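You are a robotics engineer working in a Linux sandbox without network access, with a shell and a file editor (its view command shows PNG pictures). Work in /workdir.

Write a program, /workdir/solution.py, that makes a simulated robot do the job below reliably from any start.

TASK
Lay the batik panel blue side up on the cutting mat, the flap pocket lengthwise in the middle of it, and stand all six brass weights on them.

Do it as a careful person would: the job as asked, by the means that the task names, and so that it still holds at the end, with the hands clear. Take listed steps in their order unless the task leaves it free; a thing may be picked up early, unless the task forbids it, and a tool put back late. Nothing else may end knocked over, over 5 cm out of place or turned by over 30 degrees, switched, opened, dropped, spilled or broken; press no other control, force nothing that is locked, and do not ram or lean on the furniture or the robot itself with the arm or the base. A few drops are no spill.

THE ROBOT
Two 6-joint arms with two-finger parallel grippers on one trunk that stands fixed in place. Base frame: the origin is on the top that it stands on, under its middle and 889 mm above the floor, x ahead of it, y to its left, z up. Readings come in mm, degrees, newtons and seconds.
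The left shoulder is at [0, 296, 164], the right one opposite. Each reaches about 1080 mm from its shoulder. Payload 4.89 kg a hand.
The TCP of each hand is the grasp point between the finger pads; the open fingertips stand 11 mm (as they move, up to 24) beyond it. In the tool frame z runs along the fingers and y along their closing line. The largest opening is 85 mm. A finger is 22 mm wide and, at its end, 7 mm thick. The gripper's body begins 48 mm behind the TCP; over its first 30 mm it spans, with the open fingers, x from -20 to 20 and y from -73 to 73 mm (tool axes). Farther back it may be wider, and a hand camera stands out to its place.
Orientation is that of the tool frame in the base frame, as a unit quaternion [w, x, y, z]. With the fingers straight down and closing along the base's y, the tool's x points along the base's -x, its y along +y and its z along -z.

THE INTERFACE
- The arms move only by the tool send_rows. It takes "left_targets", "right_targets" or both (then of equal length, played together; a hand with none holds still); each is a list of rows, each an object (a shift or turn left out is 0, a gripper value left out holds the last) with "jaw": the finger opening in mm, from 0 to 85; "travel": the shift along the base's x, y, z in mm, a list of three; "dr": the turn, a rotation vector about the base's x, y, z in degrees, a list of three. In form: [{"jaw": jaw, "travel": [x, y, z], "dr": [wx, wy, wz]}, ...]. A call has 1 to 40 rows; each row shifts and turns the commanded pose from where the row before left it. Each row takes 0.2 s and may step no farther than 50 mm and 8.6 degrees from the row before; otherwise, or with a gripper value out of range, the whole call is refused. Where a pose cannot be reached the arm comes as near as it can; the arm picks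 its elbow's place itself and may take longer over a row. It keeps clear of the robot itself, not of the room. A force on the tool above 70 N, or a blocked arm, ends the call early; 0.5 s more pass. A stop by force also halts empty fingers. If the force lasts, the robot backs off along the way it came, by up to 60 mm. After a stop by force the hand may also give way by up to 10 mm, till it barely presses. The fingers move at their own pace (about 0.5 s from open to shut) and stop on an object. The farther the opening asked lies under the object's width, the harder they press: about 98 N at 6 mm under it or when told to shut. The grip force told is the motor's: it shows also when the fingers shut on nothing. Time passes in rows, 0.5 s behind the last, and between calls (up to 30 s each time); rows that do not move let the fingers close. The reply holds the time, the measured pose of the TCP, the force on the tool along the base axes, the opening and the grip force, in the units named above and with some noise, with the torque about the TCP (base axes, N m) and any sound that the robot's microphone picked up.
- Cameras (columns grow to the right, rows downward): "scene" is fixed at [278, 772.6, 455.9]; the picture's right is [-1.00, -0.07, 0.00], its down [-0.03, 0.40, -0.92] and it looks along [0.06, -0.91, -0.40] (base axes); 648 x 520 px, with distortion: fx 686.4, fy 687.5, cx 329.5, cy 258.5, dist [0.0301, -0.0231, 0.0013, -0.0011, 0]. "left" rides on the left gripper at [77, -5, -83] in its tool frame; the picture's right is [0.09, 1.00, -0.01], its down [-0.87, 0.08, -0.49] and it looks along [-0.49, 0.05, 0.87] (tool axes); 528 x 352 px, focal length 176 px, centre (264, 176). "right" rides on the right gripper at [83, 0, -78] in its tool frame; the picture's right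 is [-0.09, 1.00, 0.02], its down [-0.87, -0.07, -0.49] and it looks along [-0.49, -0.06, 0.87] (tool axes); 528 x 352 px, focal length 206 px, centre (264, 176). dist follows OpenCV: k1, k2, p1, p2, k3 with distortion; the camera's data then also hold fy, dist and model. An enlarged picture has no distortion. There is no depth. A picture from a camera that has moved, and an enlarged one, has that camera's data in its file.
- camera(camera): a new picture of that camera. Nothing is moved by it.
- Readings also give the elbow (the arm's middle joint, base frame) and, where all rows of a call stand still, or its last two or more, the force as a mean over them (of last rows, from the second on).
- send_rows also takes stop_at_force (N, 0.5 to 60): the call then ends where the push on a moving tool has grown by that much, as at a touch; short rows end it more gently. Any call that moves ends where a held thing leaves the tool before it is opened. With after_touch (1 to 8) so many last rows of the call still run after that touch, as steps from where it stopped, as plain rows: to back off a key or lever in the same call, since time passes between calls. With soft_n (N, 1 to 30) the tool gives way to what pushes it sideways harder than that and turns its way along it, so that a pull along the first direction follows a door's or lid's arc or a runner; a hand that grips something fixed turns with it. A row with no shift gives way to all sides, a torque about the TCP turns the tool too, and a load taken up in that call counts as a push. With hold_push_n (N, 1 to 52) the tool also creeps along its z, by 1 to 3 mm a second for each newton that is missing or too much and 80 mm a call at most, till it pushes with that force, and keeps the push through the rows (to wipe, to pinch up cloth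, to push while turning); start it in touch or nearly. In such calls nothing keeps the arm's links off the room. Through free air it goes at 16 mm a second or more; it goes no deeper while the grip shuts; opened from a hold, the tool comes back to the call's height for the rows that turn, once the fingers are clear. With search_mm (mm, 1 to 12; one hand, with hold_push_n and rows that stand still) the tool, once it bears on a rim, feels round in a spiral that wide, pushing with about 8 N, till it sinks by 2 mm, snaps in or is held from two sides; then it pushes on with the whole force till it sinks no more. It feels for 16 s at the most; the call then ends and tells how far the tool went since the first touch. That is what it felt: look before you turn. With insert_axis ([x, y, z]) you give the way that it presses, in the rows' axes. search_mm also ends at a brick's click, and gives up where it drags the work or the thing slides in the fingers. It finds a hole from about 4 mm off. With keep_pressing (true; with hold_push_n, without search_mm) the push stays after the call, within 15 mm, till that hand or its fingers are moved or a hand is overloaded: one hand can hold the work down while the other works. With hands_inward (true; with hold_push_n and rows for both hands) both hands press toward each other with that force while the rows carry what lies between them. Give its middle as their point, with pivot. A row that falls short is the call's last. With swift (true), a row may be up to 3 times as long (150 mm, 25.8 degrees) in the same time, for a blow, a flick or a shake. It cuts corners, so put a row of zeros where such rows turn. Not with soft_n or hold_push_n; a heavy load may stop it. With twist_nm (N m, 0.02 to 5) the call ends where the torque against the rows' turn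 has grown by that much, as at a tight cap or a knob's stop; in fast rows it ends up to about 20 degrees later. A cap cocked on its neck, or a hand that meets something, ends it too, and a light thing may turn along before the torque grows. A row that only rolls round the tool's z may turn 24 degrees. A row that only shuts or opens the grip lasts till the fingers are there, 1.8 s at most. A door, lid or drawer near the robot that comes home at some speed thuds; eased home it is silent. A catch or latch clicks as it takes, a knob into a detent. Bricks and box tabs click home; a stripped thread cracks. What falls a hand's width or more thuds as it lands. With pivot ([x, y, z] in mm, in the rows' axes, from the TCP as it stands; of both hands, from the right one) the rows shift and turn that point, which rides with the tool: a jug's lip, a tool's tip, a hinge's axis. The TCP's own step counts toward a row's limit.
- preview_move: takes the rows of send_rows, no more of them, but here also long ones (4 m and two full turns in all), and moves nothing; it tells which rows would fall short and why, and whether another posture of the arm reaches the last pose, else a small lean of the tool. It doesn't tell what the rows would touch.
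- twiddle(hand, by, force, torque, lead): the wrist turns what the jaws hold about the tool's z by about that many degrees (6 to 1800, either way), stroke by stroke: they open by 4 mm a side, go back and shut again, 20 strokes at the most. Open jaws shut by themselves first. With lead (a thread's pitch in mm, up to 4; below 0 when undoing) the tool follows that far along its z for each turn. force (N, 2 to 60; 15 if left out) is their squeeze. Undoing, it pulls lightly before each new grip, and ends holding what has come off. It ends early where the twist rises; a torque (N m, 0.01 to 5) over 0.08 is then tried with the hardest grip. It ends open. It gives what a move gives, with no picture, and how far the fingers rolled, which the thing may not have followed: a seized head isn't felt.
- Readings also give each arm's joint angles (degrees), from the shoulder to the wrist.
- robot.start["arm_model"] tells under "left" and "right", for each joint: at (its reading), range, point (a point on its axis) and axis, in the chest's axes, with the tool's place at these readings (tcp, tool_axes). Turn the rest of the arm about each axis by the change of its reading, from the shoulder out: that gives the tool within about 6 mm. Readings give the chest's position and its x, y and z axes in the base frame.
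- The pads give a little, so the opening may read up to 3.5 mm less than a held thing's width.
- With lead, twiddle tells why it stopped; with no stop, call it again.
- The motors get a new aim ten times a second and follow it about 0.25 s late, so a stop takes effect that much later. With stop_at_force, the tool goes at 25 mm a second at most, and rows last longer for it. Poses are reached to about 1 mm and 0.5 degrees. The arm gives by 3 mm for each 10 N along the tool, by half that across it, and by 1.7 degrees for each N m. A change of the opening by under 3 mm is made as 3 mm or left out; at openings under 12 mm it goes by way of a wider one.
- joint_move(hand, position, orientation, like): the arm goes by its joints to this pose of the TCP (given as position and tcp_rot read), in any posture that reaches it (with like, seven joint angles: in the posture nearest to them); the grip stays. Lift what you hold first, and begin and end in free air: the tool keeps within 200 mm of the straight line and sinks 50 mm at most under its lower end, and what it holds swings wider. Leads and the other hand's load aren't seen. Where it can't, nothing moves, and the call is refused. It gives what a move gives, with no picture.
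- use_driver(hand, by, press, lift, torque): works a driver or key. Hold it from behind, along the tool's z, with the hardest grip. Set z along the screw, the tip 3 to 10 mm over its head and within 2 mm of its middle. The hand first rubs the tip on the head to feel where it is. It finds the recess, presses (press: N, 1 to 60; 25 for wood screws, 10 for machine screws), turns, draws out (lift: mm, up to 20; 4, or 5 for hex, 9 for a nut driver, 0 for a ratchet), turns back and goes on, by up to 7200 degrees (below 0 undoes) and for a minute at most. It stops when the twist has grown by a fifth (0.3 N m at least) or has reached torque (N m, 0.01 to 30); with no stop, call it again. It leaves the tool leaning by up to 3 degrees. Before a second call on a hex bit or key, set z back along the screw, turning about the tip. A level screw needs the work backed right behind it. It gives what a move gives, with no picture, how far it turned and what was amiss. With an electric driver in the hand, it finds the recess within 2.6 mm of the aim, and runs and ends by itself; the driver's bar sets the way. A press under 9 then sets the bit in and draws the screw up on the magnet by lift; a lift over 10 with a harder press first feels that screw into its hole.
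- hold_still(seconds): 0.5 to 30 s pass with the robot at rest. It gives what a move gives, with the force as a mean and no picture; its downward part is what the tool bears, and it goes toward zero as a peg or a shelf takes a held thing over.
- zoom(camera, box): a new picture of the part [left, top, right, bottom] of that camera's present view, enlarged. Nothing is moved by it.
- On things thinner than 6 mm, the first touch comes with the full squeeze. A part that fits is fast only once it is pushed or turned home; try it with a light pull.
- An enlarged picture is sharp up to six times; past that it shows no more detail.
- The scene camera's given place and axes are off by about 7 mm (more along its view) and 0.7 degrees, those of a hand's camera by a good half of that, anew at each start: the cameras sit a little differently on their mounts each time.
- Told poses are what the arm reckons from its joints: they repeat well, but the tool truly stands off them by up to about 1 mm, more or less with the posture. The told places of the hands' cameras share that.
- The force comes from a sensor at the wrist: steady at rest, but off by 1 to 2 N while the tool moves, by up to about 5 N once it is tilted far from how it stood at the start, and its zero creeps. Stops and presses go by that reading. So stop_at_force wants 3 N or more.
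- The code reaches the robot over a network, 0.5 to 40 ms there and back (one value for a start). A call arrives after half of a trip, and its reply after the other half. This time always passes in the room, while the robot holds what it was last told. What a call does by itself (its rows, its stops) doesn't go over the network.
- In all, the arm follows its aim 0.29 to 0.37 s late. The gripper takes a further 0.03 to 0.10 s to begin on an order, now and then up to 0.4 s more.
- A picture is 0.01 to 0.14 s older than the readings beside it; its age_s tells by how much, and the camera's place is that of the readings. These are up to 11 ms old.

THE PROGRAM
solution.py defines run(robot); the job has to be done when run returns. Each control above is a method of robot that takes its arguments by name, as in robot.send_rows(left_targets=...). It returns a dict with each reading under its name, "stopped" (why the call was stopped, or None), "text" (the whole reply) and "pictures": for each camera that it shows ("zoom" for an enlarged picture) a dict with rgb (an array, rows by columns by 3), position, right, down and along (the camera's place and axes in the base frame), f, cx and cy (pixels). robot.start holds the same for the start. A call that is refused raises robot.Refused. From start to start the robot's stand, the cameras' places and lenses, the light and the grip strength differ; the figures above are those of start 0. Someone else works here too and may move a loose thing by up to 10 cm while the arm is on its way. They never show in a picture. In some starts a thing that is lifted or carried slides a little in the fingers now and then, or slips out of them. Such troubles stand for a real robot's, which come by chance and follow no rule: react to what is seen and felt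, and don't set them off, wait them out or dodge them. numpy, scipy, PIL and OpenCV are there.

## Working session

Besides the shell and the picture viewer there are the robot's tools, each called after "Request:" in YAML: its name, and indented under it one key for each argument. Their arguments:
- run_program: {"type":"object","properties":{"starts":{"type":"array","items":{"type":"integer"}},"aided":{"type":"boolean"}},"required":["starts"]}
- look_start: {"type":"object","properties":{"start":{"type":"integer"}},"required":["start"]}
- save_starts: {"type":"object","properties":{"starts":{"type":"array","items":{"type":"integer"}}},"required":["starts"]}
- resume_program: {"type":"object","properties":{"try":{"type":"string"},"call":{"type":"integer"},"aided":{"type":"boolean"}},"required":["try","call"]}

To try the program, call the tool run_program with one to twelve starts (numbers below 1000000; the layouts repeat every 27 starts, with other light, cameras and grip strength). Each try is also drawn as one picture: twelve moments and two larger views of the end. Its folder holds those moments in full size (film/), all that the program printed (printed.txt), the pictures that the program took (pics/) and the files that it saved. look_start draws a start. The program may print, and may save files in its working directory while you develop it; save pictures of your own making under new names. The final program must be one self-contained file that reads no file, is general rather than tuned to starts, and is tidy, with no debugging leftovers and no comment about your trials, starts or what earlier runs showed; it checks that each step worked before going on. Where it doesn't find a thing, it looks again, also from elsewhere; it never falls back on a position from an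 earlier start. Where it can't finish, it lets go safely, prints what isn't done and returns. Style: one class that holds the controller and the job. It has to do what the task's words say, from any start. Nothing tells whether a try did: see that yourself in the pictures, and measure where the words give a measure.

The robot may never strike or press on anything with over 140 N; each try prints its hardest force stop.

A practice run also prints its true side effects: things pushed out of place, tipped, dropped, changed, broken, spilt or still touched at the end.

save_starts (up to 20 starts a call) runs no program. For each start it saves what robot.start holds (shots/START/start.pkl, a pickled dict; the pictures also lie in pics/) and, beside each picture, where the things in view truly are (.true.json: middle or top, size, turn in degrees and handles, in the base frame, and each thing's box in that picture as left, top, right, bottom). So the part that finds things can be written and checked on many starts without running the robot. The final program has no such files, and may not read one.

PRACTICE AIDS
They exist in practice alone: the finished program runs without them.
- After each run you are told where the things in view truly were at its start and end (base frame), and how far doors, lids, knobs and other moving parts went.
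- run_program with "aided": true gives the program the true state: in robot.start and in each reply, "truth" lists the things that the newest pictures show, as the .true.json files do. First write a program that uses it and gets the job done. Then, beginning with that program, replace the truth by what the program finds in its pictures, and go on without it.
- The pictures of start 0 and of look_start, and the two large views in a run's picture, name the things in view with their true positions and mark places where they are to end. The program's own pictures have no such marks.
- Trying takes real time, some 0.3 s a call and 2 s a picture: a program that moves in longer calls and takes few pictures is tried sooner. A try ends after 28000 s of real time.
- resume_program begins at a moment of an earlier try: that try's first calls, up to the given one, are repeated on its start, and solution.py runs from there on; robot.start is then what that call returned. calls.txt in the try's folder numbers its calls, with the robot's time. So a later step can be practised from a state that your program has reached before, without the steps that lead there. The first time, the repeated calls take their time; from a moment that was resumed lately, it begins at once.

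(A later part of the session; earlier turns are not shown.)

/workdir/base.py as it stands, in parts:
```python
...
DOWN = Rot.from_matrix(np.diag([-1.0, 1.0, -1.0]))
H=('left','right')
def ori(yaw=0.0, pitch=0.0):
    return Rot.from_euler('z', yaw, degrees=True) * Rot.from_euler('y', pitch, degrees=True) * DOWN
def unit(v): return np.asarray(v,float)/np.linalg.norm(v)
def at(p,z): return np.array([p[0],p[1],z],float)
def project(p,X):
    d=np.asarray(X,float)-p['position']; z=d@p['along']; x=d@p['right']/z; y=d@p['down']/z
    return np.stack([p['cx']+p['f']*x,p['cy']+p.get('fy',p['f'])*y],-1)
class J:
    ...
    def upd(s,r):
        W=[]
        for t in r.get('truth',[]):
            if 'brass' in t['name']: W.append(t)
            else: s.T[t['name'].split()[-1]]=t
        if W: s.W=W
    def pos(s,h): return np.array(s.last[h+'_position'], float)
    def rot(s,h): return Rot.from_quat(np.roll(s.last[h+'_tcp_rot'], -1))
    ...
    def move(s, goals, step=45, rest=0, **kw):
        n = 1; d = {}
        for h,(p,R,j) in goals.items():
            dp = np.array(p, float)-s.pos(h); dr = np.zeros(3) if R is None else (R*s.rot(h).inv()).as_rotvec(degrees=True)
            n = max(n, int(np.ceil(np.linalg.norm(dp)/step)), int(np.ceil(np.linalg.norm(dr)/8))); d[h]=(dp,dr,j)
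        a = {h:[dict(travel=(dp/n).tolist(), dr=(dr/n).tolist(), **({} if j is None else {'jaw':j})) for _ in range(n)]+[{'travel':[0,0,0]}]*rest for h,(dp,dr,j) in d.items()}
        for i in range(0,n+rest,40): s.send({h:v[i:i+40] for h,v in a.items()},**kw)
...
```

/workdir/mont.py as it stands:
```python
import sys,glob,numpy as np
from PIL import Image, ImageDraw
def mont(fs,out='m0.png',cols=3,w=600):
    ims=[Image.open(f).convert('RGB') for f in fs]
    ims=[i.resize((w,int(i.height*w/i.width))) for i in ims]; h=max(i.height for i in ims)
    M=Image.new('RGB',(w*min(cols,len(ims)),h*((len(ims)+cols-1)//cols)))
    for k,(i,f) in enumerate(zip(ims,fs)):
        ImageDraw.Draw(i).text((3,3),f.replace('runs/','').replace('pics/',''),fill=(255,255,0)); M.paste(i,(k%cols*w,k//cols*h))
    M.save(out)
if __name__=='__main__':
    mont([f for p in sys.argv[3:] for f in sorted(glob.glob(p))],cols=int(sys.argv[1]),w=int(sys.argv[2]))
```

Request:
run_program:
  starts: [8,4,9,2,6,10]
  aided: true

```text
start 8: the program ran to its end; ended at 11 s after 12 calls; force stops 0; side effects: none; picture: runs/006_start8/film.png
truly, at the start (base frame, mm): batik panel middle [448.0, 243.0, 0.0], its own corners [[297.0, 392.0, 0.0], [264.0, 123.0, 0.0], [607.0, 97.0, 0.0], [635.0, 359.0, 0.0]], 100% lying open; flap pocket middle [399.0, 253.0, 4.0], its own corners [[306.0, 428.0, 0.0], [205.0, 289.0, 0.0], [453.0, 91.0, 2.0], [570.0, 251.0, 3.0]], 100% lying open; brass pattern weight middle [199.0, -306.0, 17.0], turned -109.0 degrees; brass pattern weight middle [252.0, -309.0, 17.0], turned -93.0 degrees; brass pattern weight middle [305.0, -312.0, 17.0], turned -93.0 degrees; brass pattern weight middle [358.0, -314.0, 17.0], turned -93.0 degrees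; brass pattern weight middle [411.0, -317.0, 17.0], turned -93.0 degrees; brass pattern weight middle [464.0, -320.0, 17.0], turned -93.0 degrees; green cutting mat middle [383.0, -84.0, 1.0], turned -93.0 degrees; small spray bottle middle [323.0, -522.0, 111.0], turned 40.0 degrees; wooden weight tray middle [331.0, -313.0, 4.0], turned -93.0 degrees
truly, at the end (base frame, mm): batik panel middle [448.0, 243.0, 0.0], its own corners [[297.0, 392.0, 0.0], [264.0, 123.0, 0.0], [607.0, 97.0, 0.0], [635.0, 359.0, 0.0]], 100% lying open; flap pocket middle [399.0, 253.0, 4.0], its own corners [[306.0, 428.0, 0.0], [205.0, 289.0, 0.0], [453.0, 91.0, 2.0], [570.0, 251.0, 3.0]], 100% lying open; brass pattern weight middle [199.0, -306.0, 17.0], turned -109.0 degrees; brass pattern weight middle [252.0, -309.0, 17.0], turned -93.0 degrees; brass pattern weight middle [305.0, -312.0, 17.0], turned -93.0 degrees; brass pattern weight middle [358.0, -314.0, 17.0], turned -93.0 degrees; brass pattern weight middle [411.0, -317.0, 17.0], turned -93.0 degrees; brass pattern weight middle [464.0, -320.0, 17.0], turned -93.0 degrees; green cutting mat middle [383.0, -84.0, 1.0], turned -93.0 degrees; small spray bottle middle [323.0, -522.0, 111.0], turned 40.0 degrees; wooden weight tray middle [331.0, -313.0, 4.0], turned -93.0 degrees
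     panel [448, 243, 0] [[297, 392, 0], [264, 123, 0], [607, 97, 0], [635, 359, 0]] 0.0 1.0
     pocket [399, 253, 4] [[306, 428, 0], [205, 289, 0], [453, 91, 2], [570, 251, 3]] 11.0 1.0
PARAM 300 0 0 65 14
t3.2 real2 l [269.3, 348.3, 148.9] F[0.4, -0.5, 0.1] gap 65.2/0.1 
t4.4 real1 l [269.7, 348.5, 57.8] F[0.4, -0.3, 0.4] gap 65.2/0.0 
t5.4 real1 l [269.7, 348.4, 56.8] F[0.2, -0.1, 0.3] gap 65.2/0.0 
t6.2 real1 l [269.7, 348.4, 56.8] F[0.3, -0.1, 0.1] gap 65.2/0.2 
     panel [448, 243, 0] [[297, 392, 0], [264, 123, 0], [607, 97, 0], [635, 359, 0]] 0.0 1.0
     pocket [399, 253, 4] [[306, 428, 0], [205, 289, 0], [453, 91, 2], [570, 251, 3]] 11.0 1.0
t7.6 real1 l [269.4, 348.2, 126.4] F[0.2, -0.4, -0.5] gap 65.2/0.0 
     panel [448, 243, 0] [[297, 392, 0], [264, 123, 0], [607, 97, 0], [635, 359, 0]] 0.0 1.0
     pocket [399, 253, 4] [[306, 428, 0], [205, 289, 0], [453, 91, 2], [570, 251, 3]] 11.0 1.0
t9.1 real1 l [269.5, 348.1, 58.2] F[0.1, -0.1, 0.0] gap 65.2/0.1 
t9.9 real1 l [269.5, 348.2, 58.3] F[0.0, -0.2, 0.4] gap 65.2/0.0 
t11.1 real1 l [268.9, 348.1, 158.1] F[0.0, -0.3, -0.3] gap 65.2/0.1 
     panel [448, 243, 0] [[297, 392, 0], [264, 123, 0], [607, 97, 0], [635, 359, 0]] 0.0 1.0
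     pocket [399, 253, 4] [[306, 428, 0], [205, 289, 0], [453, 91, 2], [570, 251, 3]] 11.0 1.0

start 4: the program ran to its end; ended at 12 s after 12 calls; force stops 0; side effects: none; picture: runs/006_start4/film.png
truly, at the start (base frame, mm): batik panel middle [412.0, 235.0, -8.0], its own corners [[256.0, 380.0, -9.0], [232.0, 109.0, -8.0], [575.0, 95.0, -8.0], [595.0, 357.0, -8.0]], 100% lying open; flap pocket middle [363.0, 244.0, -5.0], its own corners [[265.0, 416.0, -8.0], [168.0, 274.0, -8.0], [422.0, 83.0, -6.0], [534.0, 247.0, -5.0]], 100% lying open; brass pattern weight middle [180.0, -321.0, 9.0], turned 163.0 degrees; brass pattern weight middle [233.0, -322.0, 9.0], turned -91.0 degrees; brass pattern weight middle [286.0, -323.0, 9.0], turned -91.0 degrees; brass pattern weight middle [339.0, -325.0, 9.0], turned -91.0 degrees; brass pattern weight middle [392.0, -326.0, 9.0], turned -91.0 degrees; brass pattern weight middle [445.0, -327.0, 9.0], turned -91.0 degrees; green cutting mat middle [362.0, -98.0, -8.0], turned -93.0 degrees; small spray bottle middle [314.0, -520.0, 103.0], turned -71.0 degrees; wooden weight tray middle [313.0, -324.0, -5.0], turned -91.0 degrees
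truly, at the end (base frame, mm): batik panel middle [412.0, 235.0, -8.0], its own corners [[256.0, 380.0, -9.0], [232.0, 109.0, -8.0], [575.0, 95.0, -8.0], [595.0, 357.0, -8.0]], 100% lying open; flap pocket middle [363.0, 244.0, -5.0], its own corners [[265.0, 416.0, -8.0], [168.0, 274.0, -8.0], [422.0, 83.0, -6.0], [534.0, 247.0, -5.0]], 100% lying open; brass pattern weight middle [180.0, -321.0, 9.0], turned 163.0 degrees; brass pattern weight middle [233.0, -322.0, 9.0], turned -91.0 degrees; brass pattern weight middle [286.0, -323.0, 9.0], turned -91.0 degrees; brass pattern weight middle [339.0, -325.0, 9.0], turned -91.0 degrees; brass pattern weight middle [392.0, -326.0, 9.0], turned -91.0 degrees; brass pattern weight middle [445.0, -327.0, 9.0], turned -91.0 degrees; green cutting mat middle [362.0, -98.0, -8.0], turned -93.0 degrees; small spray bottle middle [314.0, -520.0, 103.0], turned -71.0 degrees; steam iron middle [299.0, 669.0, 128.0], turned 166.0 degrees; wooden weight tray middle [313.0, -324.0, -5.0], turned -91.0 degrees
     panel [412, 235, -8] [[256, 380, -9], [232, 109, -8], [575, 95, -8], [595, 357, -8]] -8.0 1.0
     pocket [363, 244, -5] [[265, 416, -8], [168, 274, -8], [422, 83, -6], [534, 247, -5]] 3.0 1.0
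PARAM 300 0 -90 65 14
t3.9 real3 l [230.1, 334.7, 139.7] F[-0.5, -0.3, 0.5] gap 65.2/0.1 
t4.8 real1 l [230.7, 335.1, 106.4] F[-0.4, -1.0, 0.1] gap 65.2/0.1 
t5.7 real1 l [230.6, 335.0, 106.5] F[-0.3, -0.9, 0.3] gap 65.2/0.1 
t6.5 real1 l [230.7, 335.0, 106.5] F[-0.2, -0.7, 0.1] gap 65.2/0.1 
     panel [412, 235, -8] [[256, 380, -9], [232, 109, -8], [575, 95, -8], [595, 357, -8]] -8.0 1.0
     pocket [363, 244, -5] [[265, 416, -8], [168, 274, -8], [422, 83, -6], [534, 247, -5]] 3.0 1.0
t8.0 real1 l [230.3, 334.9, 176.0] F[-0.7, 0.4, 0.0] gap 65.2/0.1 
     panel [412, 235, -8] [[256, 380, -9], [232, 109, -8], [575, 95, -8], [595, 357, -8]] -8.0 1.0
     pocket [363, 244, -5] [[265, 416, -8], [168, 274, -8], [422, 83, -6], [534, 247, -5]] 3.0 1.0
t9.5 real1 l [230.5, 335.1, 108.1] F[-0.2, 0.4, -0.1] gap 65.2/0.0 
t10.4 real1 l [230.5, 335.0, 108.2] F[0.0, 0.5, -0.1] gap 65.2/0.0 
t11.7 real1 l [230.1, 334.8, 207.9] F[-0.8, 0.0, -0.7] gap 65.2/0.0 
     panel [412, 235, -8] [[256, 380, -9], [232, 109, -8], [575, 95, -8], [595, 357, -8]] -8.0 1.0
     pocket [363, 244, -5] [[265, 416, -8], [168, 274, -8], [422, 83, -6], [534, 247, -5]] 3.0 1.0

start 9: the program ran to its end; ended at 15 s after 12 calls; force stops 0; side effects: none; picture: runs/006_start9/film.png
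truly, at the start (base frame, mm): batik panel middle [486.0, 229.0, -6.0], its own corners [[353.0, 395.0, -6.0], [290.0, 131.0, -6.0], [627.0, 65.0, -6.0], [685.0, 322.0, -6.0]], 100% lying open; flap pocket middle [439.0, 245.0, -2.0], its own corners [[367.0, 429.0, -6.0], [251.0, 303.0, -6.0], [473.0, 77.0, -4.0], [609.0, 222.0, -2.0]], 100% lying open; brass pattern weight middle [175.0, -287.0, 11.0], turned -104.0 degrees; brass pattern weight middle [227.0, -296.0, 11.0], turned -100.0 degrees; brass pattern weight middle [279.0, -305.0, 11.0], turned -100.0 degrees; brass pattern weight middle [332.0, -314.0, 11.0], turned -100.0 degrees; brass pattern weight middle [384.0, -323.0, 11.0], turned -100.0 degrees; brass pattern weight middle [436.0, -332.0, 11.0], turned -100.0 degrees; green cutting mat middle [388.0, -84.0, -5.0], turned -100.0 degrees; small spray bottle middle [307.0, -522.0, 105.0], turned -26.0 degrees; wooden weight tray middle [305.0, -310.0, -2.0], turned -100.0 degrees
truly, at the end (base frame, mm): batik panel middle [486.0, 229.0, -6.0], its own corners [[353.0, 395.0, -6.0], [290.0, 131.0, -6.0], [627.0, 65.0, -6.0], [685.0, 322.0, -6.0]], 100% lying open; flap pocket middle [440.0, 250.0, -2.0], its own corners [[362.0, 431.0, -6.0], [249.0, 302.0, -6.0], [479.0, 84.0, -3.0], [610.0, 233.0, -2.0]], 100% lying open; brass pattern weight middle [175.0, -287.0, 11.0], turned -104.0 degrees; brass pattern weight middle [227.0, -296.0, 11.0], turned -100.0 degrees; brass pattern weight middle [279.0, -305.0, 11.0], turned -100.0 degrees; brass pattern weight middle [332.0, -314.0, 11.0], turned -100.0 degrees; brass pattern weight middle [384.0, -323.0, 11.0], turned -100.0 degrees; brass pattern weight middle [436.0, -332.0, 11.0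], turned -100.0 degrees; green cutting mat middle [388.0, -84.0, -5.0], turned -100.0 degrees; small spray bottle middle [307.0, -522.0, 105.0], turned -26.0 degrees; wooden weight tray middle [305.0, -310.0, -2.0], turned -100.0 degrees
     panel [486, 229, -6] [[353, 395, -6], [290, 131, -6], [627, 65, -6], [685, 322, -6]] -5.0 1.0
     pocket [439, 245, -2] [[367, 429, -6], [251, 303, -6], [473, 77, -4], [609, 222, -2]] 5.0 1.0
PARAM 215 0 0 65 14
t2.2 real2 l [383.6, 296.0, 143.1] F[-0.3, -0.4, 0.0] gap 65.1/0.1 
t3.6 real1 l [384.2, 296.8, 33.5] F[-1.1, 0.2, 0.3] gap 65.1/0.1 
t5.5 real7 l [384.5, 296.7, 15.5] F[-0.9, -0.5, 1.5] gap 65.1/0.2 stopped in row 7 (left hand): the force on the tool changed by as much as was asked; the commanded pose now lies on the row's line, as far along as the tool got
t8.5 real28 l [384.3, 296.0, 21.1] F[-2.1, 0.3, 5.0] gap 4.0/62.8 
     panel [486, 229, -6] [[353, 395, -6], [290, 131, -6], [627, 65, -6], [685, 322, -6]] -5.0 1.0
     pocket [436, 247, 5] [[359, 409, 7], [266, 301, -1], [465, 85, -5], [600, 229, -3]] 32.0 0.94
t9.9 real12 l [384.0, 296.2, 87.9] F[0.4, 0.9, -0.3] gap 4.0/63.5 
     panel [486, 229, -6] [[353, 395, -6], [290, 131, -6], [627, 65, -6], [685, 322, -6]] -5.0 1.0
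     pocket [432, 252, 33] [[322, 386, 12], [286, 329, 7], [460, 99, -3], [589, 244, -2]] 94.0 0.71
t11.4 real12 l [387.0, 295.8, 25.9] F[1.9, -0.9, 10.8] gap 4.0/63.1 
t13.5 real12 l [386.2, 296.2, 25.8] F[-0.6, 0.4, 0.2] gap 65.5/0.1 
t14.7 real1 l [384.0, 296.4, 119.2] F[-0.7, -0.1, 0.0] gap 65.5/0.0 
     panel [486, 229, -6] [[353, 395, -6], [290, 131, -6], [627, 65, -6], [685, 322, -6]] -5.0 1.0
     pocket [440, 250, -2] [[362, 431, -6], [249, 302, -6], [479, 84, -3], [610, 233, -2]] 7.0 1.0

start 2: the program ran to its end; ended at 15 s after 12 calls; force stops 1, the hardest at 108 N; side effects: none; picture: runs/006_start2/film.png
truly, at the start (base frame, mm): batik panel middle [474.0, 293.0, -2.0], its own corners [[316.0, 435.0, -2.0], [295.0, 165.0, -2.0], [638.0, 154.0, -2.0], [655.0, 417.0, -2.0]], 100% lying open; flap pocket middle [425.0, 301.0, 2.0], its own corners [[324.0, 471.0, -2.0], [229.0, 329.0, -2.0], [485.0, 141.0, 0.0], [596.0, 306.0, 2.0]], 100% lying open; brass pattern weight middle [249.0, -267.0, 15.0], turned 86.0 degrees; brass pattern weight middle [302.0, -267.0, 15.0], turned -90.0 degrees; brass pattern weight middle [355.0, -268.0, 15.0], turned -90.0 degrees; brass pattern weight middle [408.0, -268.0, 15.0], turned -90.0 degrees; brass pattern weight middle [461.0, -268.0, 15.0], turned -90.0 degrees; brass pattern weight middle [514.0, -269.0, 15.0], turned -90.0 degrees; green cutting mat middle [430.0, -41.0, -1.0], turned -93.0 degrees; small spray bottle middle [308.0, -451.0, 109.0], turned -74.0 degrees; wooden weight tray middle [381.0, -268.0, 2.0], turned -90.0 degrees
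truly, at the end (base frame, mm): batik panel middle [474.0, 293.0, -2.0], its own corners [[316.0, 435.0, -2.0], [295.0, 165.0, -2.0], [638.0, 154.0, -2.0], [655.0, 417.0, -2.0]], 100% lying open; flap pocket middle [425.0, 300.0, 2.0], its own corners [[326.0, 471.0, -2.0], [230.0, 330.0, -2.0], [484.0, 140.0, 0.0], [596.0, 304.0, 2.0]], 100% lying open; brass pattern weight middle [249.0, -267.0, 15.0], turned 86.0 degrees; brass pattern weight middle [302.0, -267.0, 15.0], turned -90.0 degrees; brass pattern weight middle [355.0, -268.0, 15.0], turned -90.0 degrees; brass pattern weight middle [408.0, -268.0, 15.0], turned -90.0 degrees; brass pattern weight middle [461.0, -268.0, 15.0], turned -90.0 degrees; brass pattern weight middle [514.0, -269.0, 15.0], turned -90.0 degrees; green cutting mat middle [430.0, -41.0, -1.0], turned -93.0 degrees; small spray bottle middle [308.0, -451.0, 109.0], turned -74.0 degrees; wooden weight tray middle [381.0, -268.0, 2.0], turned -90.0 degrees
     panel [474, 293, -2] [[316, 435, -2], [295, 165, -2], [638, 154, -2], [655, 417, -2]] -1.0 1.0
     pocket [425, 301, 2] [[324, 471, -2], [229, 329, -2], [485, 141, 0], [596, 306, 2]] 10.0 1.0
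PARAM 150 0 0 80 20
t2.3 real2 l [416.1, 305.7, 146.2] F[0.3, 0.2, -0.1] gap 80.3/0.1 
t3.5 real1 l [416.0, 307.7, 37.6] F[-0.3, -0.8, 0.3] gap 80.3/0.0 
t5.8 real10 l [415.8, 307.8, 14.5] F[-0.7, 0.2, 2.4] gap 80.6/0.8 stopped in row 8 (left hand): the force on the tool changed by as much as was asked; the commanded pose now lies on the row's line, as far along as the tool got
t8.2 real26 l [417.9, 307.3, 19.1] F[-3.1, -0.5, 32.0] gap 62.3/17.1 
     panel [474, 293, -2] [[316, 435, -2], [295, 165, -2], [638, 154, -2], [655, 417, -2]] -1.0 1.0
     pocket [426, 300, 5] [[325, 468, -2], [232, 325, -2], [482, 142, -1], [594, 304, 2]] 24.0 1.0
t9.3 real8 l [415.6, 307.2, 59.8] F[-0.7, -0.5, -1.0] gap 0.0/16.3 stopped in row 4 (left hand): the held thing left the tool; the commanded pose is now the measured one
     panel [474, 293, -2] [[316, 435, -2], [295, 165, -2], [638, 154, -2], [655, 417, -2]] -1.0 1.0
     pocket [425, 300, 2] [[326, 471, -2], [230, 330, -2], [484, 140, 0], [596, 304, 2]] 10.0 1.0
t10.7 real5 l [416.0, 307.1, 25.1] F[-1.2, -0.2, 4.0] gap 0.0/16.2 stopped in row 4 (left hand): the force on the tool passed its limit at 108 N (the readings are from after the stop); the commanded pose is now the measured one
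t13.4 real11 l [415.8, 307.1, 25.0] F[0.3, -0.7, 0.3] gap 80.3/0.1 
t14.6 real2 l [415.9, 307.3, 124.4] F[-0.4, -0.4, -0.7] gap 80.3/0.1 
     panel [474, 293, -2] [[316, 435, -2], [295, 165, -2], [638, 154, -2], [655, 417, -2]] -1.0 1.0
     pocket [425, 300, 2] [[326, 471, -2], [230, 330, -2], [484, 140, 0], [596, 304, 2]] 9.0 1.0

start 6: the program ran to its end; ended at 13 s after 12 calls; force stops 4, the hardest at 295 N; side effects: pocket is still touched; picture: runs/006_start6/film.png
truly, at the start (base frame, mm): batik panel middle [431.0, 341.0, 0.0], its own corners [[269.0, 479.0, 0.0], [257.0, 207.0, 0.0], [600.0, 207.0, 0.0], [609.0, 470.0, 0.0]], 100% lying open; flap pocket middle [382.0, 347.0, 3.0], its own corners [[276.0, 515.0, 0.0], [185.0, 369.0, 0.0], [447.0, 189.0, 2.0], [553.0, 358.0, 3.0]], 100% lying open; brass pattern weight middle [224.0, -225.0, 17.0], turned 92.0 degrees; brass pattern weight middle [277.0, -224.0, 17.0], turned -89.0 degrees; brass pattern weight middle [330.0, -223.0, 17.0], turned -89.0 degrees; brass pattern weight middle [383.0, -221.0, 17.0], turned -89.0 degrees; brass pattern weight middle [435.0, -220.0, 17.0], turned -89.0 degrees; brass pattern weight middle [488.0, -219.0, 17.0], turned -89.0 degrees; green cutting mat middle [398.0, 11.0, 1.0], turned -88.0 degrees; small spray bottle middle [414.0, -425.0, 111.0], turned 162.0 degrees; wooden weight tray middle [356.0, -222.0, 4.0], turned -89.0 degrees
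truly, at the end (base frame, mm): batik panel middle [431.0, 341.0, 0.0], its own corners [[269.0, 479.0, 0.0], [257.0, 207.0, 0.0], [600.0, 207.0, 0.0], [609.0, 470.0, 0.0]], 100% lying open; flap pocket middle [377.0, 344.0, 66.0], its own corners [[331.0, 478.0, 12.0], [251.0, 328.0, 3.0], [353.0, 220.0, 24.0], [506.0, 344.0, 12.0]], 71% lying open; brass pattern weight middle [224.0, -225.0, 17.0], turned 92.0 degrees; brass pattern weight middle [277.0, -224.0, 17.0], turned -89.0 degrees; brass pattern weight middle [330.0, -223.0, 17.0], turned -89.0 degrees; brass pattern weight middle [383.0, -221.0, 17.0], turned -89.0 degrees; brass pattern weight middle [435.0, -220.0, 17.0], turned -89.0 degrees; brass pattern weight middle [488.0, -219.0, 17.0], turned -89.0 degrees; green cutting mat middle [398.0, 11.0, 1.0], turned -88.0 degrees; small spray bottle middle [414.0, -425.0, 111.0], turned 162.0 degrees; wooden weight tray middle [356.0, -222.0, 4.0], turned -89.0 degrees
     panel [431, 341, 0] [[269, 479, 0], [257, 207, 0], [600, 207, 0], [609, 470, 0]] 0.0 1.0
     pocket [382, 347, 3] [[276, 515, 0], [185, 369, 0], [447, 189, 2], [553, 358, 3]] 11.0 1.0
PARAM 150 0 -90 80 20
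t3.9 real3 l [372.0, 352.0, 149.2] F[0.3, 1.0, -0.2] gap 80.5/0.1 
t5.2 real1 l [372.3, 353.6, 39.5] F[0.1, 1.1, 0.4] gap 80.5/0.1 
t7.4 real10 l [373.3, 353.4, 16.2] F[-0.5, 0.7, 2.2] gap 80.5/1.3 stopped in row 8 (left hand): the force on the tool changed by as much as was asked; the commanded pose now lies on the row's line, as far along as the tool got
t9.7 real24 l [375.1, 353.1, 26.8] F[5.6, 0.9, 6.9] gap 20.0/1.7 stopped in row 3 (left hand): the force on the tool passed its limit at 99 N (the readings are from after the stop); the commanded pose is now the measured one
     panel [431, 341, 0] [[269, 479, 0], [257, 207, 0], [600, 207, 0], [609, 470, 0]] 0.0 1.0
     pocket [376, 347, 11] [[292, 489, 41], [207, 353, 0], [409, 201, 2], [532, 356, 3]] 53.0 0.93
t10.3 real6 l [375.2, 352.9, 27.4] F[-0.3, 0.5, 4.5] gap 9.2/80.2 stopped in row 1 (left hand): the force on the tool passed its limit at 89 N (the readings are from after the stop); the commanded pose is now the measured one
     panel [431, 341, 0] [[269, 479, 0], [257, 207, 0], [600, 207, 0], [609, 470, 0]] 0.0 1.0
     pocket [377, 347, 11] [[296, 487, 43], [210, 353, 0], [406, 201, 2], [532, 355, 3]] 54.0 0.93
t11.4 real11 l [378.1, 352.8, 28.7] F[0.6, 1.0, 1.0] gap 8.1/89.7 stopped in row 3 (left hand): the force on the tool passed its limit at 295 N (the readings are from after the stop); the commanded pose is now the measured one
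t12.0 real6 l [377.8, 352.5, 28.1] F[0.0, 2.2, 3.4] gap 17.9/0.3 stopped in row 1 (left hand): the force on the tool passed its limit at 128 N (the readings are from after the stop); the commanded pose is now the measured one
t13.2 real10 l [378.0, 353.2, 125.9] F[0.0, 1.4, -0.6] gap 9.7/36.5 
     panel [431, 341, 0] [[269, 479, 0], [257, 207, 0], [600, 207, 0], [609, 470, 0]] 0.0 1.0
     pocket [377, 344, 66] [[331, 478, 12], [251, 328, 3], [353, 220, 24], [506, 344, 12]] 144.0 0.71

start 10: the program ran to its end; ended at 15 s after 12 calls; force stops 0; side effects: none; picture: runs/006_start10/film.png
truly, at the start (base frame, mm): batik panel middle [495.0, 152.0, -1.0], its own corners [[362.0, 318.0, -1.0], [299.0, 54.0, -1.0], [636.0, -11.0, -1.0], [694.0, 245.0, -1.0]], 100% lying open; flap pocket middle [448.0, 168.0, 2.0], its own corners [[376.0, 352.0, -1.0], [259.0, 226.0, -1.0], [482.0, 0.0, 1.0], [618.0, 146.0, 2.0]], 100% lying open; brass pattern weight middle [184.0, -365.0, 16.0], turned -12.0 degrees; brass pattern weight middle [236.0, -373.0, 16.0], turned -100.0 degrees; brass pattern weight middle [289.0, -382.0, 16.0], turned -100.0 degrees; brass pattern weight middle [341.0, -391.0, 16.0], turned -100.0 degrees; brass pattern weight middle [393.0, -400.0, 16.0], turned -100.0 degrees; brass pattern weight middle [445.0, -409.0, 16.0], turned -100.0 degrees; green cutting mat middle [391.0, -177.0, -1.0], turned -100.0 degrees; wooden weight tray middle [315.0, -387.0, 2.0], turned -100.0 degrees
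truly, at the end (base frame, mm): batik panel middle [495.0, 152.0, -1.0], its own corners [[362.0, 318.0, -1.0], [299.0, 54.0, -1.0], [636.0, -11.0, -1.0], [694.0, 245.0, -1.0]], 100% lying open; flap pocket middle [450.0, 166.0, 2.0], its own corners [[379.0, 350.0, -1.0], [261.0, 225.0, -1.0], [484.0, -1.0, 1.0], [619.0, 142.0, 2.0]], 100% lying open; brass pattern weight middle [184.0, -365.0, 16.0], turned -12.0 degrees; brass pattern weight middle [236.0, -373.0, 16.0], turned -100.0 degrees; brass pattern weight middle [289.0, -382.0, 16.0], turned -100.0 degrees; brass pattern weight middle [341.0, -391.0, 16.0], turned -100.0 degrees; brass pattern weight middle [393.0, -400.0, 16.0], turned -100.0 degrees; brass pattern weight middle [445.0, -409.0, 16.0], turned -100.0 degrees; green cutting mat middle [391.0, -177.0, -1.0], turned -100.0 degrees; wooden weight tray middle [315.0, -387.0, 2.0], turned -100.0 degrees
     panel [495, 152, -1] [[362, 318, -1], [299, 54, -1], [636, -11, -1], [694, 245, -1]] -1.0 1.0
     pocket [448, 168, 2] [[376, 352, -1], [259, 226, -1], [482, 0, 1], [618, 146, 2]] 10.0 1.0
PARAM 25 0 0 65 14
t2.1 real2 l [531.9, 90.3, 147.0] F[-0.7, -0.1, 0.1] gap 65.2/0.1 
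t3.3 real1 l [531.5, 89.5, 36.9] F[-0.2, 0.0, 0.5] gap 65.2/0.1 
t5.2 real7 l [531.9, 89.5, 20.5] F[-1.1, -0.1, 2.3] gap 65.2/1.2 stopped in row 7 (left hand): the force on the tool changed by as much as was asked; the commanded pose now lies on the row's line, as far along as the tool got
t8.0 real28 l [532.5, 89.5, 27.8] F[-2.0, 0.5, 15.3] gap 5.5/49.3 
     panel [495, 152, -1] [[362, 318, -1], [299, 54, -1], [636, -11, -1], [694, 245, -1]] -1.0 1.0
     pocket [454, 164, 8] [[385, 345, -1], [268, 220, -1], [508, 18, 22], [604, 119, 21]] 37.0 1.0
t9.5 real13 l [531.4, 90.1, 91.7] F[-0.1, 0.2, -0.4] gap 4.5/76.9 
     panel [495, 152, -1] [[362, 318, -1], [299, 54, -1], [636, -11, -1], [694, 245, -1]] -1.0 1.0
     pocket [456, 162, 31] [[391, 340, -1], [274, 216, -1], [530, 34, 16], [591, 98, 17]] 95.0 0.86
t10.9 real12 l [532.5, 89.6, 32.1] F[-2.7, 2.5, 21.2] gap 4.5/76.9 
t13.5 real17 l [532.0, 89.8, 33.7] F[-0.7, -0.3, 0.2] gap 65.5/0.0 
t14.7 real1 l [531.7, 90.0, 123.8] F[-0.3, 0.4, -0.4] gap 65.5/0.0 
     panel [495, 152, -1] [[362, 318, -1], [299, 54, -1], [636, -11, -1], [694, 245, -1]] -1.0 1.0
     pocket [450, 166, 2] [[379, 350, -1], [261, 225, -1], [484, -1, 1], [619, 142, 2]] 14.0 1.0
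```

```bash
cd /workdir; python3 mont.py 3 480 'runs/006_start9/pics/*zoom.png' 'runs/006_start10/pics/*zoom.png' 'runs/006_start6/pics/*zoom.png'
```

```text
(no output)
```

View /workdir/m0.png

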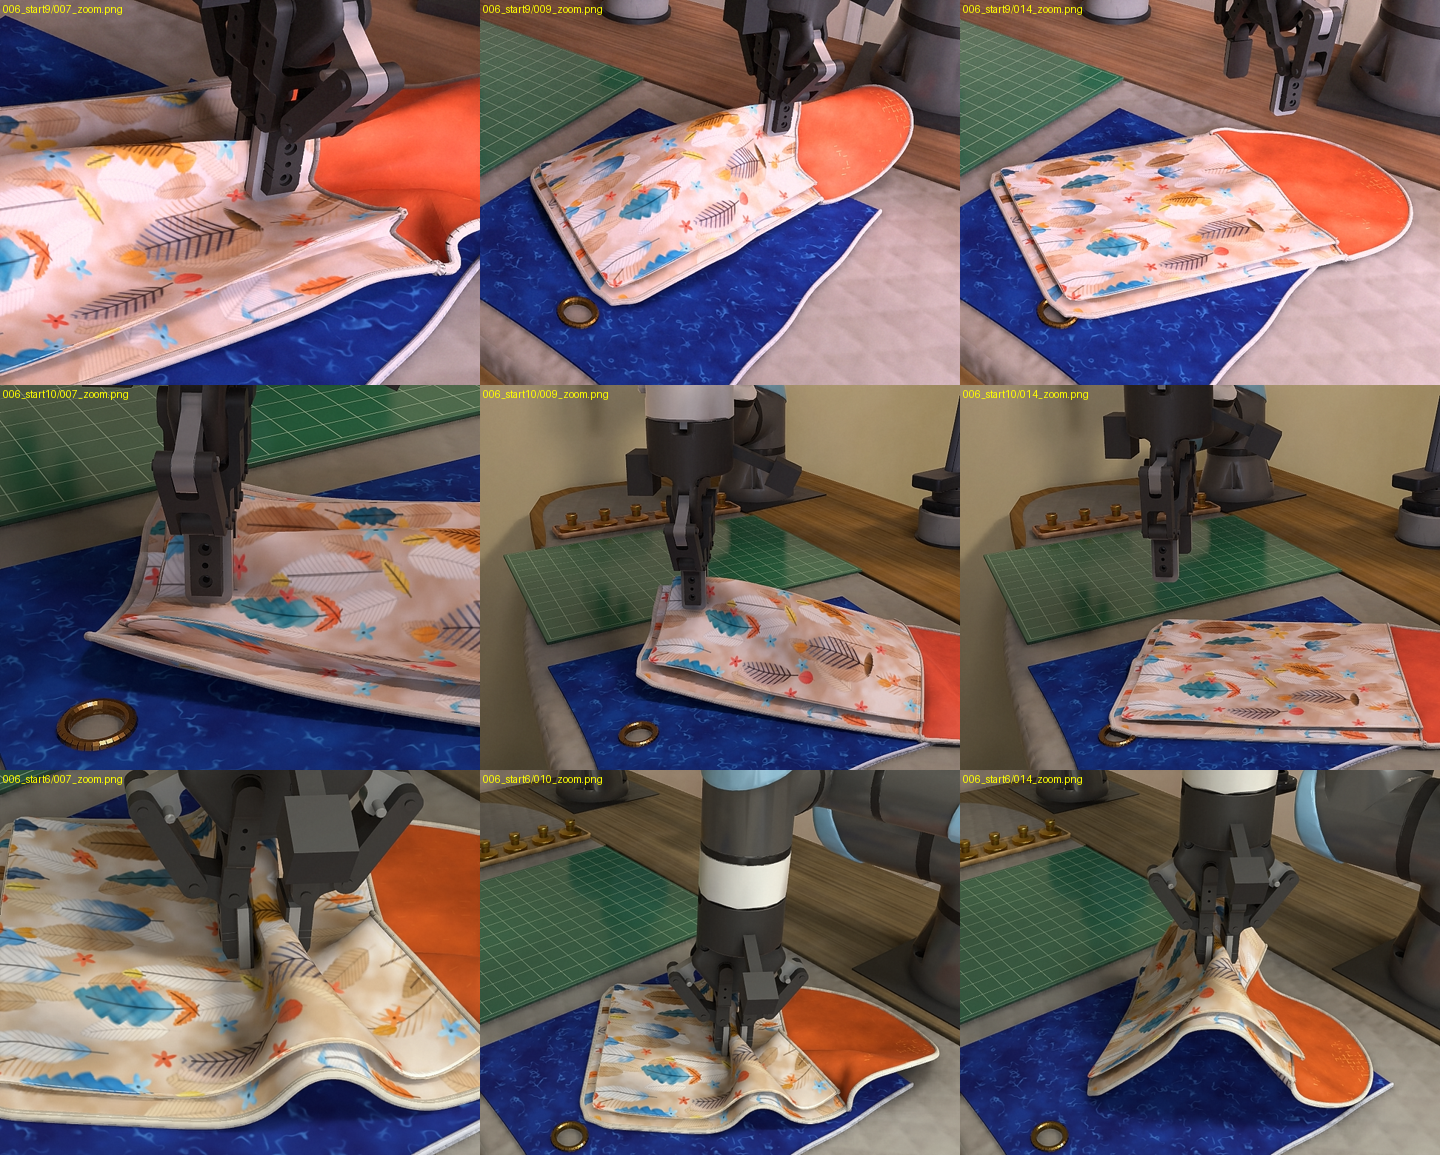

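```bash
cd /workdir; python3 - <<'E'
s=open('base.py').read()
s=s.replace("H=('left','right')\n","H=('left','right')\nimport builtins\ndef print(*a):\n    with open('log.txt','a') as f: builtins.print(*a,file=f)\n")
s+='''    def zoomto(s,h,pts,tag):
        p=s.r.camera(camera=h); s.upd(p); p=p['pictures'][h]
        uv=project(p,pts); b=np.r_[np.maximum(uv.min(0),0),np.minimum(uv.max(0),[528,352])]
        q=s.r.zoom(camera=h,box=[int(v) for v in b])['pictures']['zoom']
        pickle.dump((p,q,s.T,getattr(s,'W',None)),open(tag+'.pkl','wb'))
def box(c,rx,ry): return np.array([[c[0]+a*rx,c[1]+b*ry,0] for a in (-1,1) for b in (-1,1)],float)
'''
open('base.py','w').write(s)
E
cat > e4.py <<'E'
def run(robot):
    j = J(robot)
    j.move({'left':([440,250,450],ori(0,12),None),'right':([400,-150,450],ori(0,12),None)})
    j.zoomto('left',box(j.T['panel']['centre'],280,280),'a')
    j.zoomto('right',box(j.T['mat']['centre'],250,300),'b')
    W=sorted([w['centre'] for w in j.W]); t=j.T['tray']['centre']
    j.move({'left':([450,150,250],ori(-90,0),None),'right':([290,-150,560],ori(30,0),None)})
    j.move({'left':([t[0],t[1]+40,200],ori(-90,0),None)})
    print(j.last['text'])
    j.zoomto('left',box(t,190,60),'c')
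    j.zoomto('left',box(W[2],80,40),'d')
    for w in (W[0],W[1],W[-1]):
        for yaw,pitch in ((0,0),(-90,0),(-180,0),(-60,-15),(-180,-15),(0,15)):
            R=ori(yaw,pitch); p=at(w,w[2]+20)
            r=robot.preview_move(left_targets=[dict(travel=(p+[0,0,60]-j.pos('left')).tolist(),dr=(R*j.rot('left').inv()).as_rotvec(degrees=True).tolist(),jaw=40),dict(travel=[0,0,-60])])
            print('PV',w,yaw,pitch,{k:v for k,v in r.items() if k not in('truth','pictures')})
E
cat base.py e4.py > solution.py
```

```text
(no output)
```

Request:
run_program:
  starts: [7,10,38,33,31,28]
  aided: true

```text
start 7: the program ran to its end; ended at 11 s after 30 calls; force stops 0; side effects: none; picture: runs/007_start7/film.png
truly, at the start (base frame, mm): batik panel middle [439.0, 176.0, -3.0], its own corners [[293.0, 331.0, -3.0], [251.0, 62.0, -3.0], [592.0, 24.0, -3.0], [630.0, 285.0, -3.0]], 100% lying open; flap pocket middle [391.0, 188.0, 0.0], its own corners [[304.0, 366.0, -3.0], [198.0, 231.0, -3.0], [438.0, 24.0, -1.0], [562.0, 179.0, 0.0]], 100% lying open; brass pattern weight middle [170.0, -364.0, 14.0], turned -178.0 degrees; brass pattern weight middle [223.0, -368.0, 14.0], turned -95.0 degrees; brass pattern weight middle [276.0, -373.0, 14.0], turned -95.0 degrees; brass pattern weight middle [328.0, -378.0, 14.0], turned -95.0 degrees; brass pattern weight middle [381.0, -382.0, 14.0], turned -95.0 degrees; brass pattern weight middle [434.0, -387.0, 14.0], turned -95.0 degrees; green cutting mat middle [370.0, -158.0, -2.0], turned -94.0 degrees; small spray bottle middle [333.0, -596.0, 108.0], turned 112.0 degrees; wooden weight tray middle [302.0, -375.0, 0.0], turned -95.0 degrees
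truly, at the end (base frame, mm): batik panel middle [439.0, 176.0, -3.0], its own corners [[293.0, 331.0, -3.0], [251.0, 62.0, -3.0], [592.0, 24.0, -3.0], [630.0, 285.0, -3.0]], 100% lying open; flap pocket middle [391.0, 188.0, 0.0], its own corners [[304.0, 366.0, -3.0], [198.0, 231.0, -3.0], [438.0, 24.0, -1.0], [562.0, 179.0, 0.0]], 100% lying open; brass pattern weight middle [170.0, -364.0, 14.0], turned -178.0 degrees; brass pattern weight middle [223.0, -368.0, 14.0], turned -95.0 degrees; brass pattern weight middle [276.0, -373.0, 14.0], turned -95.0 degrees; brass pattern weight middle [328.0, -378.0, 14.0], turned -95.0 degrees; brass pattern weight middle [381.0, -382.0, 14.0], turned -95.0 degrees; brass pattern weight middle [434.0, -387.0, 14.0], turned -95.0 degrees; green cutting mat middle [370.0, -158.0, -2.0], turned -94.0 degrees; wooden weight tray middle [302.0, -375.0, 0.0], turned -95.0 degrees; small spray bottle middle [333.0, -596.0, 108.0], turned 112.0 degrees

start 10: the program ran to its end; ended at 10 s after 30 calls; force stops 0; side effects: none; picture: runs/007_start10/film.png
truly, at the start (base frame, mm): batik panel middle [495.0, 152.0, -1.0], its own corners [[362.0, 318.0, -1.0], [299.0, 54.0, -1.0], [636.0, -11.0, -1.0], [694.0, 245.0, -1.0]], 100% lying open; flap pocket middle [448.0, 168.0, 2.0], its own corners [[376.0, 352.0, -1.0], [259.0, 226.0, -1.0], [482.0, 0.0, 1.0], [618.0, 146.0, 2.0]], 100% lying open; brass pattern weight middle [184.0, -365.0, 16.0], turned -12.0 degrees; brass pattern weight middle [236.0, -373.0, 16.0], turned -100.0 degrees; brass pattern weight middle [289.0, -382.0, 16.0], turned -100.0 degrees; brass pattern weight middle [341.0, -391.0, 16.0], turned -100.0 degrees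; brass pattern weight middle [393.0, -400.0, 16.0], turned -100.0 degrees; brass pattern weight middle [445.0, -409.0, 16.0], turned -100.0 degrees; green cutting mat middle [391.0, -177.0, -1.0], turned -100.0 degrees; wooden weight tray middle [315.0, -387.0, 2.0], turned -100.0 degrees
truly, at the end (base frame, mm): batik panel middle [495.0, 152.0, -1.0], its own corners [[362.0, 318.0, -1.0], [299.0, 54.0, -1.0], [636.0, -11.0, -1.0], [694.0, 245.0, -1.0]], 100% lying open; flap pocket middle [448.0, 168.0, 2.0], its own corners [[376.0, 352.0, -1.0], [259.0, 226.0, -1.0], [482.0, 0.0, 1.0], [618.0, 146.0, 2.0]], 100% lying open; brass pattern weight middle [184.0, -365.0, 16.0], turned -12.0 degrees; brass pattern weight middle [236.0, -373.0, 16.0], turned -100.0 degrees; brass pattern weight middle [289.0, -382.0, 16.0], turned -100.0 degrees; brass pattern weight middle [341.0, -391.0, 16.0], turned -100.0 degrees; brass pattern weight middle [393.0, -400.0, 16.0], turned -100.0 degrees; brass pattern weight middle [445.0, -409.0, 16.0], turned -100.0 degrees; green cutting mat middle [391.0, -177.0, -1.0], turned -100.0 degrees; wooden weight tray middle [315.0, -387.0, 2.0], turned -100.0 degrees
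truly, parts that move: iron filler lid turns from 0 (shut) to 85 (open) degrees: 0 at the start, 0 to 0 on the way, 0 at the end

start 38: the program ran to its end; ended at 9 s after 30 calls; force stops 0; side effects: none; picture: runs/007_start38/film.png
truly, at the start (base frame, mm): batik panel middle [451.0, 240.0, -5.0], its own corners [[273.0, 357.0, -5.0], [294.0, 86.0, -5.0], [635.0, 128.0, -5.0], [611.0, 390.0, -5.0]], 100% lying open; flap pocket middle [401.0, 240.0, -1.0], its own corners [[276.0, 394.0, -5.0], [204.0, 238.0, -5.0], [486.0, 92.0, -3.0], [570.0, 272.0, -1.0]], 100% lying open; brass pattern weight middle [314.0, -347.0, 12.0], turned 91.0 degrees; brass pattern weight middle [367.0, -340.0, 12.0], turned -82.0 degrees; brass pattern weight middle [419.0, -332.0, 12.0], turned -82.0 degrees; brass pattern weight middle [471.0, -324.0, 12.0], turned -82.0 degrees; brass pattern weight middle [524.0, -317.0, 12.0], turned -82.0 degrees; brass pattern weight middle [576.0, -309.0, 12.0], turned -82.0 degrees; green cutting mat middle [453.0, -105.0, -4.0], turned -82.0 degrees; wooden weight tray middle [445.0, -328.0, -1.0], turned -82.0 degrees; small spray bottle middle [212.0, -531.0, 106.0], turned -34.0 degrees
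truly, at the end (base frame, mm): batik panel middle [451.0, 240.0, -5.0], its own corners [[273.0, 357.0, -5.0], [294.0, 86.0, -5.0], [635.0, 128.0, -5.0], [611.0, 390.0, -5.0]], 100% lying open; flap pocket middle [401.0, 240.0, -1.0], its own corners [[276.0, 394.0, -5.0], [204.0, 238.0, -5.0], [486.0, 92.0, -3.0], [570.0, 272.0, -1.0]], 100% lying open; brass pattern weight middle [314.0, -347.0, 12.0], turned 91.0 degrees; brass pattern weight middle [367.0, -340.0, 12.0], turned -82.0 degrees; brass pattern weight middle [419.0, -332.0, 12.0], turned -82.0 degrees; brass pattern weight middle [471.0, -324.0, 12.0], turned -82.0 degrees; brass pattern weight middle [524.0, -317.0, 12.0], turned -82.0 degrees; brass pattern weight middle [576.0, -309.0, 12.0], turned -82.0 degrees; green cutting mat middle [453.0, -105.0, -4.0], turned -82.0 degrees; wooden weight tray middle [445.0, -328.0, -1.0], turned -82.0 degrees; small spray bottle middle [212.0, -531.0, 106.0], turned -34.0 degrees

start 33: the program ran to its end; ended at 8 s after 30 calls; force stops 0; side effects: none; picture: runs/007_start33/film.png
truly, at the start (base frame, mm): batik panel middle [431.0, 341.0, 0.0], its own corners [[269.0, 479.0, 0.0], [257.0, 207.0, 0.0], [600.0, 207.0, 0.0], [609.0, 470.0, 0.0]], 100% lying open; flap pocket middle [382.0, 347.0, 3.0], its own corners [[276.0, 515.0, 0.0], [185.0, 369.0, 0.0], [447.0, 189.0, 2.0], [553.0, 358.0, 3.0]], 100% lying open; brass pattern weight middle [224.0, -225.0, 17.0], turned 92.0 degrees; brass pattern weight middle [277.0, -224.0, 17.0], turned -89.0 degrees; brass pattern weight middle [330.0, -223.0, 17.0], turned -89.0 degrees; brass pattern weight middle [383.0, -221.0, 17.0], turned -89.0 degrees; brass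 pattern weight middle [435.0, -220.0, 17.0], turned -89.0 degrees; brass pattern weight middle [488.0, -219.0, 17.0], turned -89.0 degrees; green cutting mat middle [398.0, 11.0, 1.0], turned -88.0 degrees; small spray bottle middle [414.0, -425.0, 111.0], turned 162.0 degrees; wooden weight tray middle [356.0, -222.0, 4.0], turned -89.0 degrees
truly, at the end (base frame, mm): batik panel middle [431.0, 341.0, 0.0], its own corners [[269.0, 479.0, 0.0], [257.0, 207.0, 0.0], [600.0, 207.0, 0.0], [609.0, 470.0, 0.0]], 100% lying open; flap pocket middle [382.0, 347.0, 3.0], its own corners [[276.0, 515.0, 0.0], [185.0, 369.0, 0.0], [447.0, 189.0, 2.0], [553.0, 358.0, 3.0]], 100% lying open; brass pattern weight middle [224.0, -225.0, 17.0], turned 92.0 degrees; brass pattern weight middle [277.0, -224.0, 17.0], turned -89.0 degrees; brass pattern weight middle [330.0, -223.0, 17.0], turned -89.0 degrees; brass pattern weight middle [383.0, -221.0, 17.0], turned -89.0 degrees; brass pattern weight middle [435.0, -220.0, 17.0], turned -89.0 degrees; brass pattern weight middle [488.0, -219.0, 17.0], turned -89.0 degrees; green cutting mat middle [398.0, 11.0, 1.0], turned -88.0 degrees; wooden weight tray middle [356.0, -222.0, 4.0], turned -89.0 degrees; small spray bottle middle [414.0, -425.0, 111.0], turned 162.0 degrees

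start 31: the program ran to its end; ended at 9 s after 30 calls; force stops 0; side effects: none; picture: runs/007_start31/film.png
truly, at the start (base frame, mm): batik panel middle [412.0, 235.0, -8.0], its own corners [[256.0, 380.0, -9.0], [232.0, 109.0, -8.0], [575.0, 95.0, -8.0], [595.0, 357.0, -8.0]], 100% lying open; flap pocket middle [363.0, 244.0, -5.0], its own corners [[265.0, 416.0, -8.0], [168.0, 274.0, -8.0], [422.0, 83.0, -6.0], [534.0, 247.0, -5.0]], 100% lying open; brass pattern weight middle [180.0, -321.0, 9.0], turned 163.0 degrees; brass pattern weight middle [233.0, -322.0, 9.0], turned -91.0 degrees; brass pattern weight middle [286.0, -323.0, 9.0], turned -91.0 degrees; brass pattern weight middle [339.0, -325.0, 9.0], turned -91.0 degrees; brass pattern weight middle [392.0, -326.0, 9.0], turned -91.0 degrees; brass pattern weight middle [445.0, -327.0, 9.0], turned -91.0 degrees; green cutting mat middle [362.0, -98.0, -8.0], turned -93.0 degrees; small spray bottle middle [314.0, -520.0, 103.0], turned -71.0 degrees; wooden weight tray middle [313.0, -324.0, -5.0], turned -91.0 degrees
truly, at the end (base frame, mm): batik panel middle [412.0, 235.0, -8.0], its own corners [[256.0, 380.0, -9.0], [232.0, 109.0, -8.0], [575.0, 95.0, -8.0], [595.0, 357.0, -8.0]], 100% lying open; flap pocket middle [363.0, 244.0, -5.0], its own corners [[265.0, 416.0, -8.0], [168.0, 274.0, -8.0], [422.0, 83.0, -6.0], [534.0, 247.0, -5.0]], 100% lying open; brass pattern weight middle [180.0, -321.0, 9.0], turned 163.0 degrees; brass pattern weight middle [233.0, -322.0, 9.0], turned -91.0 degrees; brass pattern weight middle [286.0, -323.0, 9.0], turned -91.0 degrees; brass pattern weight middle [339.0, -325.0, 9.0], turned -91.0 degrees; brass pattern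 weight middle [392.0, -326.0, 9.0], turned -91.0 degrees; brass pattern weight middle [445.0, -327.0, 9.0], turned -91.0 degrees; green cutting mat middle [362.0, -98.0, -8.0], turned -93.0 degrees; wooden weight tray middle [313.0, -324.0, -5.0], turned -91.0 degrees; small spray bottle middle [314.0, -520.0, 103.0], turned -71.0 degrees

start 28: the program ran to its end; ended at 9 s after 30 calls; force stops 0; side effects: none; picture: runs/007_start28/film.png
truly, at the start (base frame, mm): batik panel middle [435.0, 308.0, -4.0], its own corners [[271.0, 443.0, -4.0], [262.0, 172.0, -4.0], [606.0, 176.0, -4.0], [611.0, 439.0, -4.0]], 100% lying open; flap pocket middle [386.0, 314.0, 0.0], its own corners [[278.0, 479.0, -4.0], [189.0, 333.0, -4.0], [453.0, 156.0, -2.0], [556.0, 326.0, 0.0]], 100% lying open; brass pattern weight middle [235.0, -261.0, 13.0], turned -159.0 degrees; brass pattern weight middle [288.0, -259.0, 13.0], turned -88.0 degrees; brass pattern weight middle [341.0, -257.0, 13.0], turned -88.0 degrees; brass pattern weight middle [394.0, -255.0, 13.0], turned -88.0 degrees; brass pattern weight middle [447.0, -254.0, 13.0], turned -88.0 degrees; brass pattern weight middle [500.0, -252.0, 13.0], turned -88.0 degrees; green cutting mat middle [406.0, -33.0, -3.0], turned -90.0 degrees; small spray bottle middle [384.0, -449.0, 107.0], turned 175.0 degrees; wooden weight tray middle [367.0, -256.0, 0.0], turned -88.0 degrees
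truly, at the end (base frame, mm): batik panel middle [435.0, 308.0, -4.0], its own corners [[271.0, 443.0, -4.0], [262.0, 172.0, -4.0], [606.0, 176.0, -4.0], [611.0, 439.0, -4.0]], 100% lying open; flap pocket middle [386.0, 314.0, 0.0], its own corners [[278.0, 479.0, -4.0], [189.0, 333.0, -4.0], [453.0, 156.0, -2.0], [556.0, 326.0, 0.0]], 100% lying open; brass pattern weight middle [235.0, -261.0, 13.0], turned -159.0 degrees; brass pattern weight middle [288.0, -259.0, 13.0], turned -88.0 degrees; brass pattern weight middle [341.0, -257.0, 13.0], turned -88.0 degrees; brass pattern weight middle [394.0, -255.0, 13.0], turned -88.0 degrees; brass pattern weight middle [447.0, -254.0, 13.0], turned -88.0 degrees; brass pattern weight middle [500.0, -252.0, 13.0], turned -88.0 degrees; green cutting mat middle [406.0, -33.0, -3.0], turned -90.0 degrees; wooden weight tray middle [367.0, -256.0, 0.0], turned -88.0 degrees; small spray bottle middle [384.0, -449.0, 107.0], turned 175.0 degrees
```

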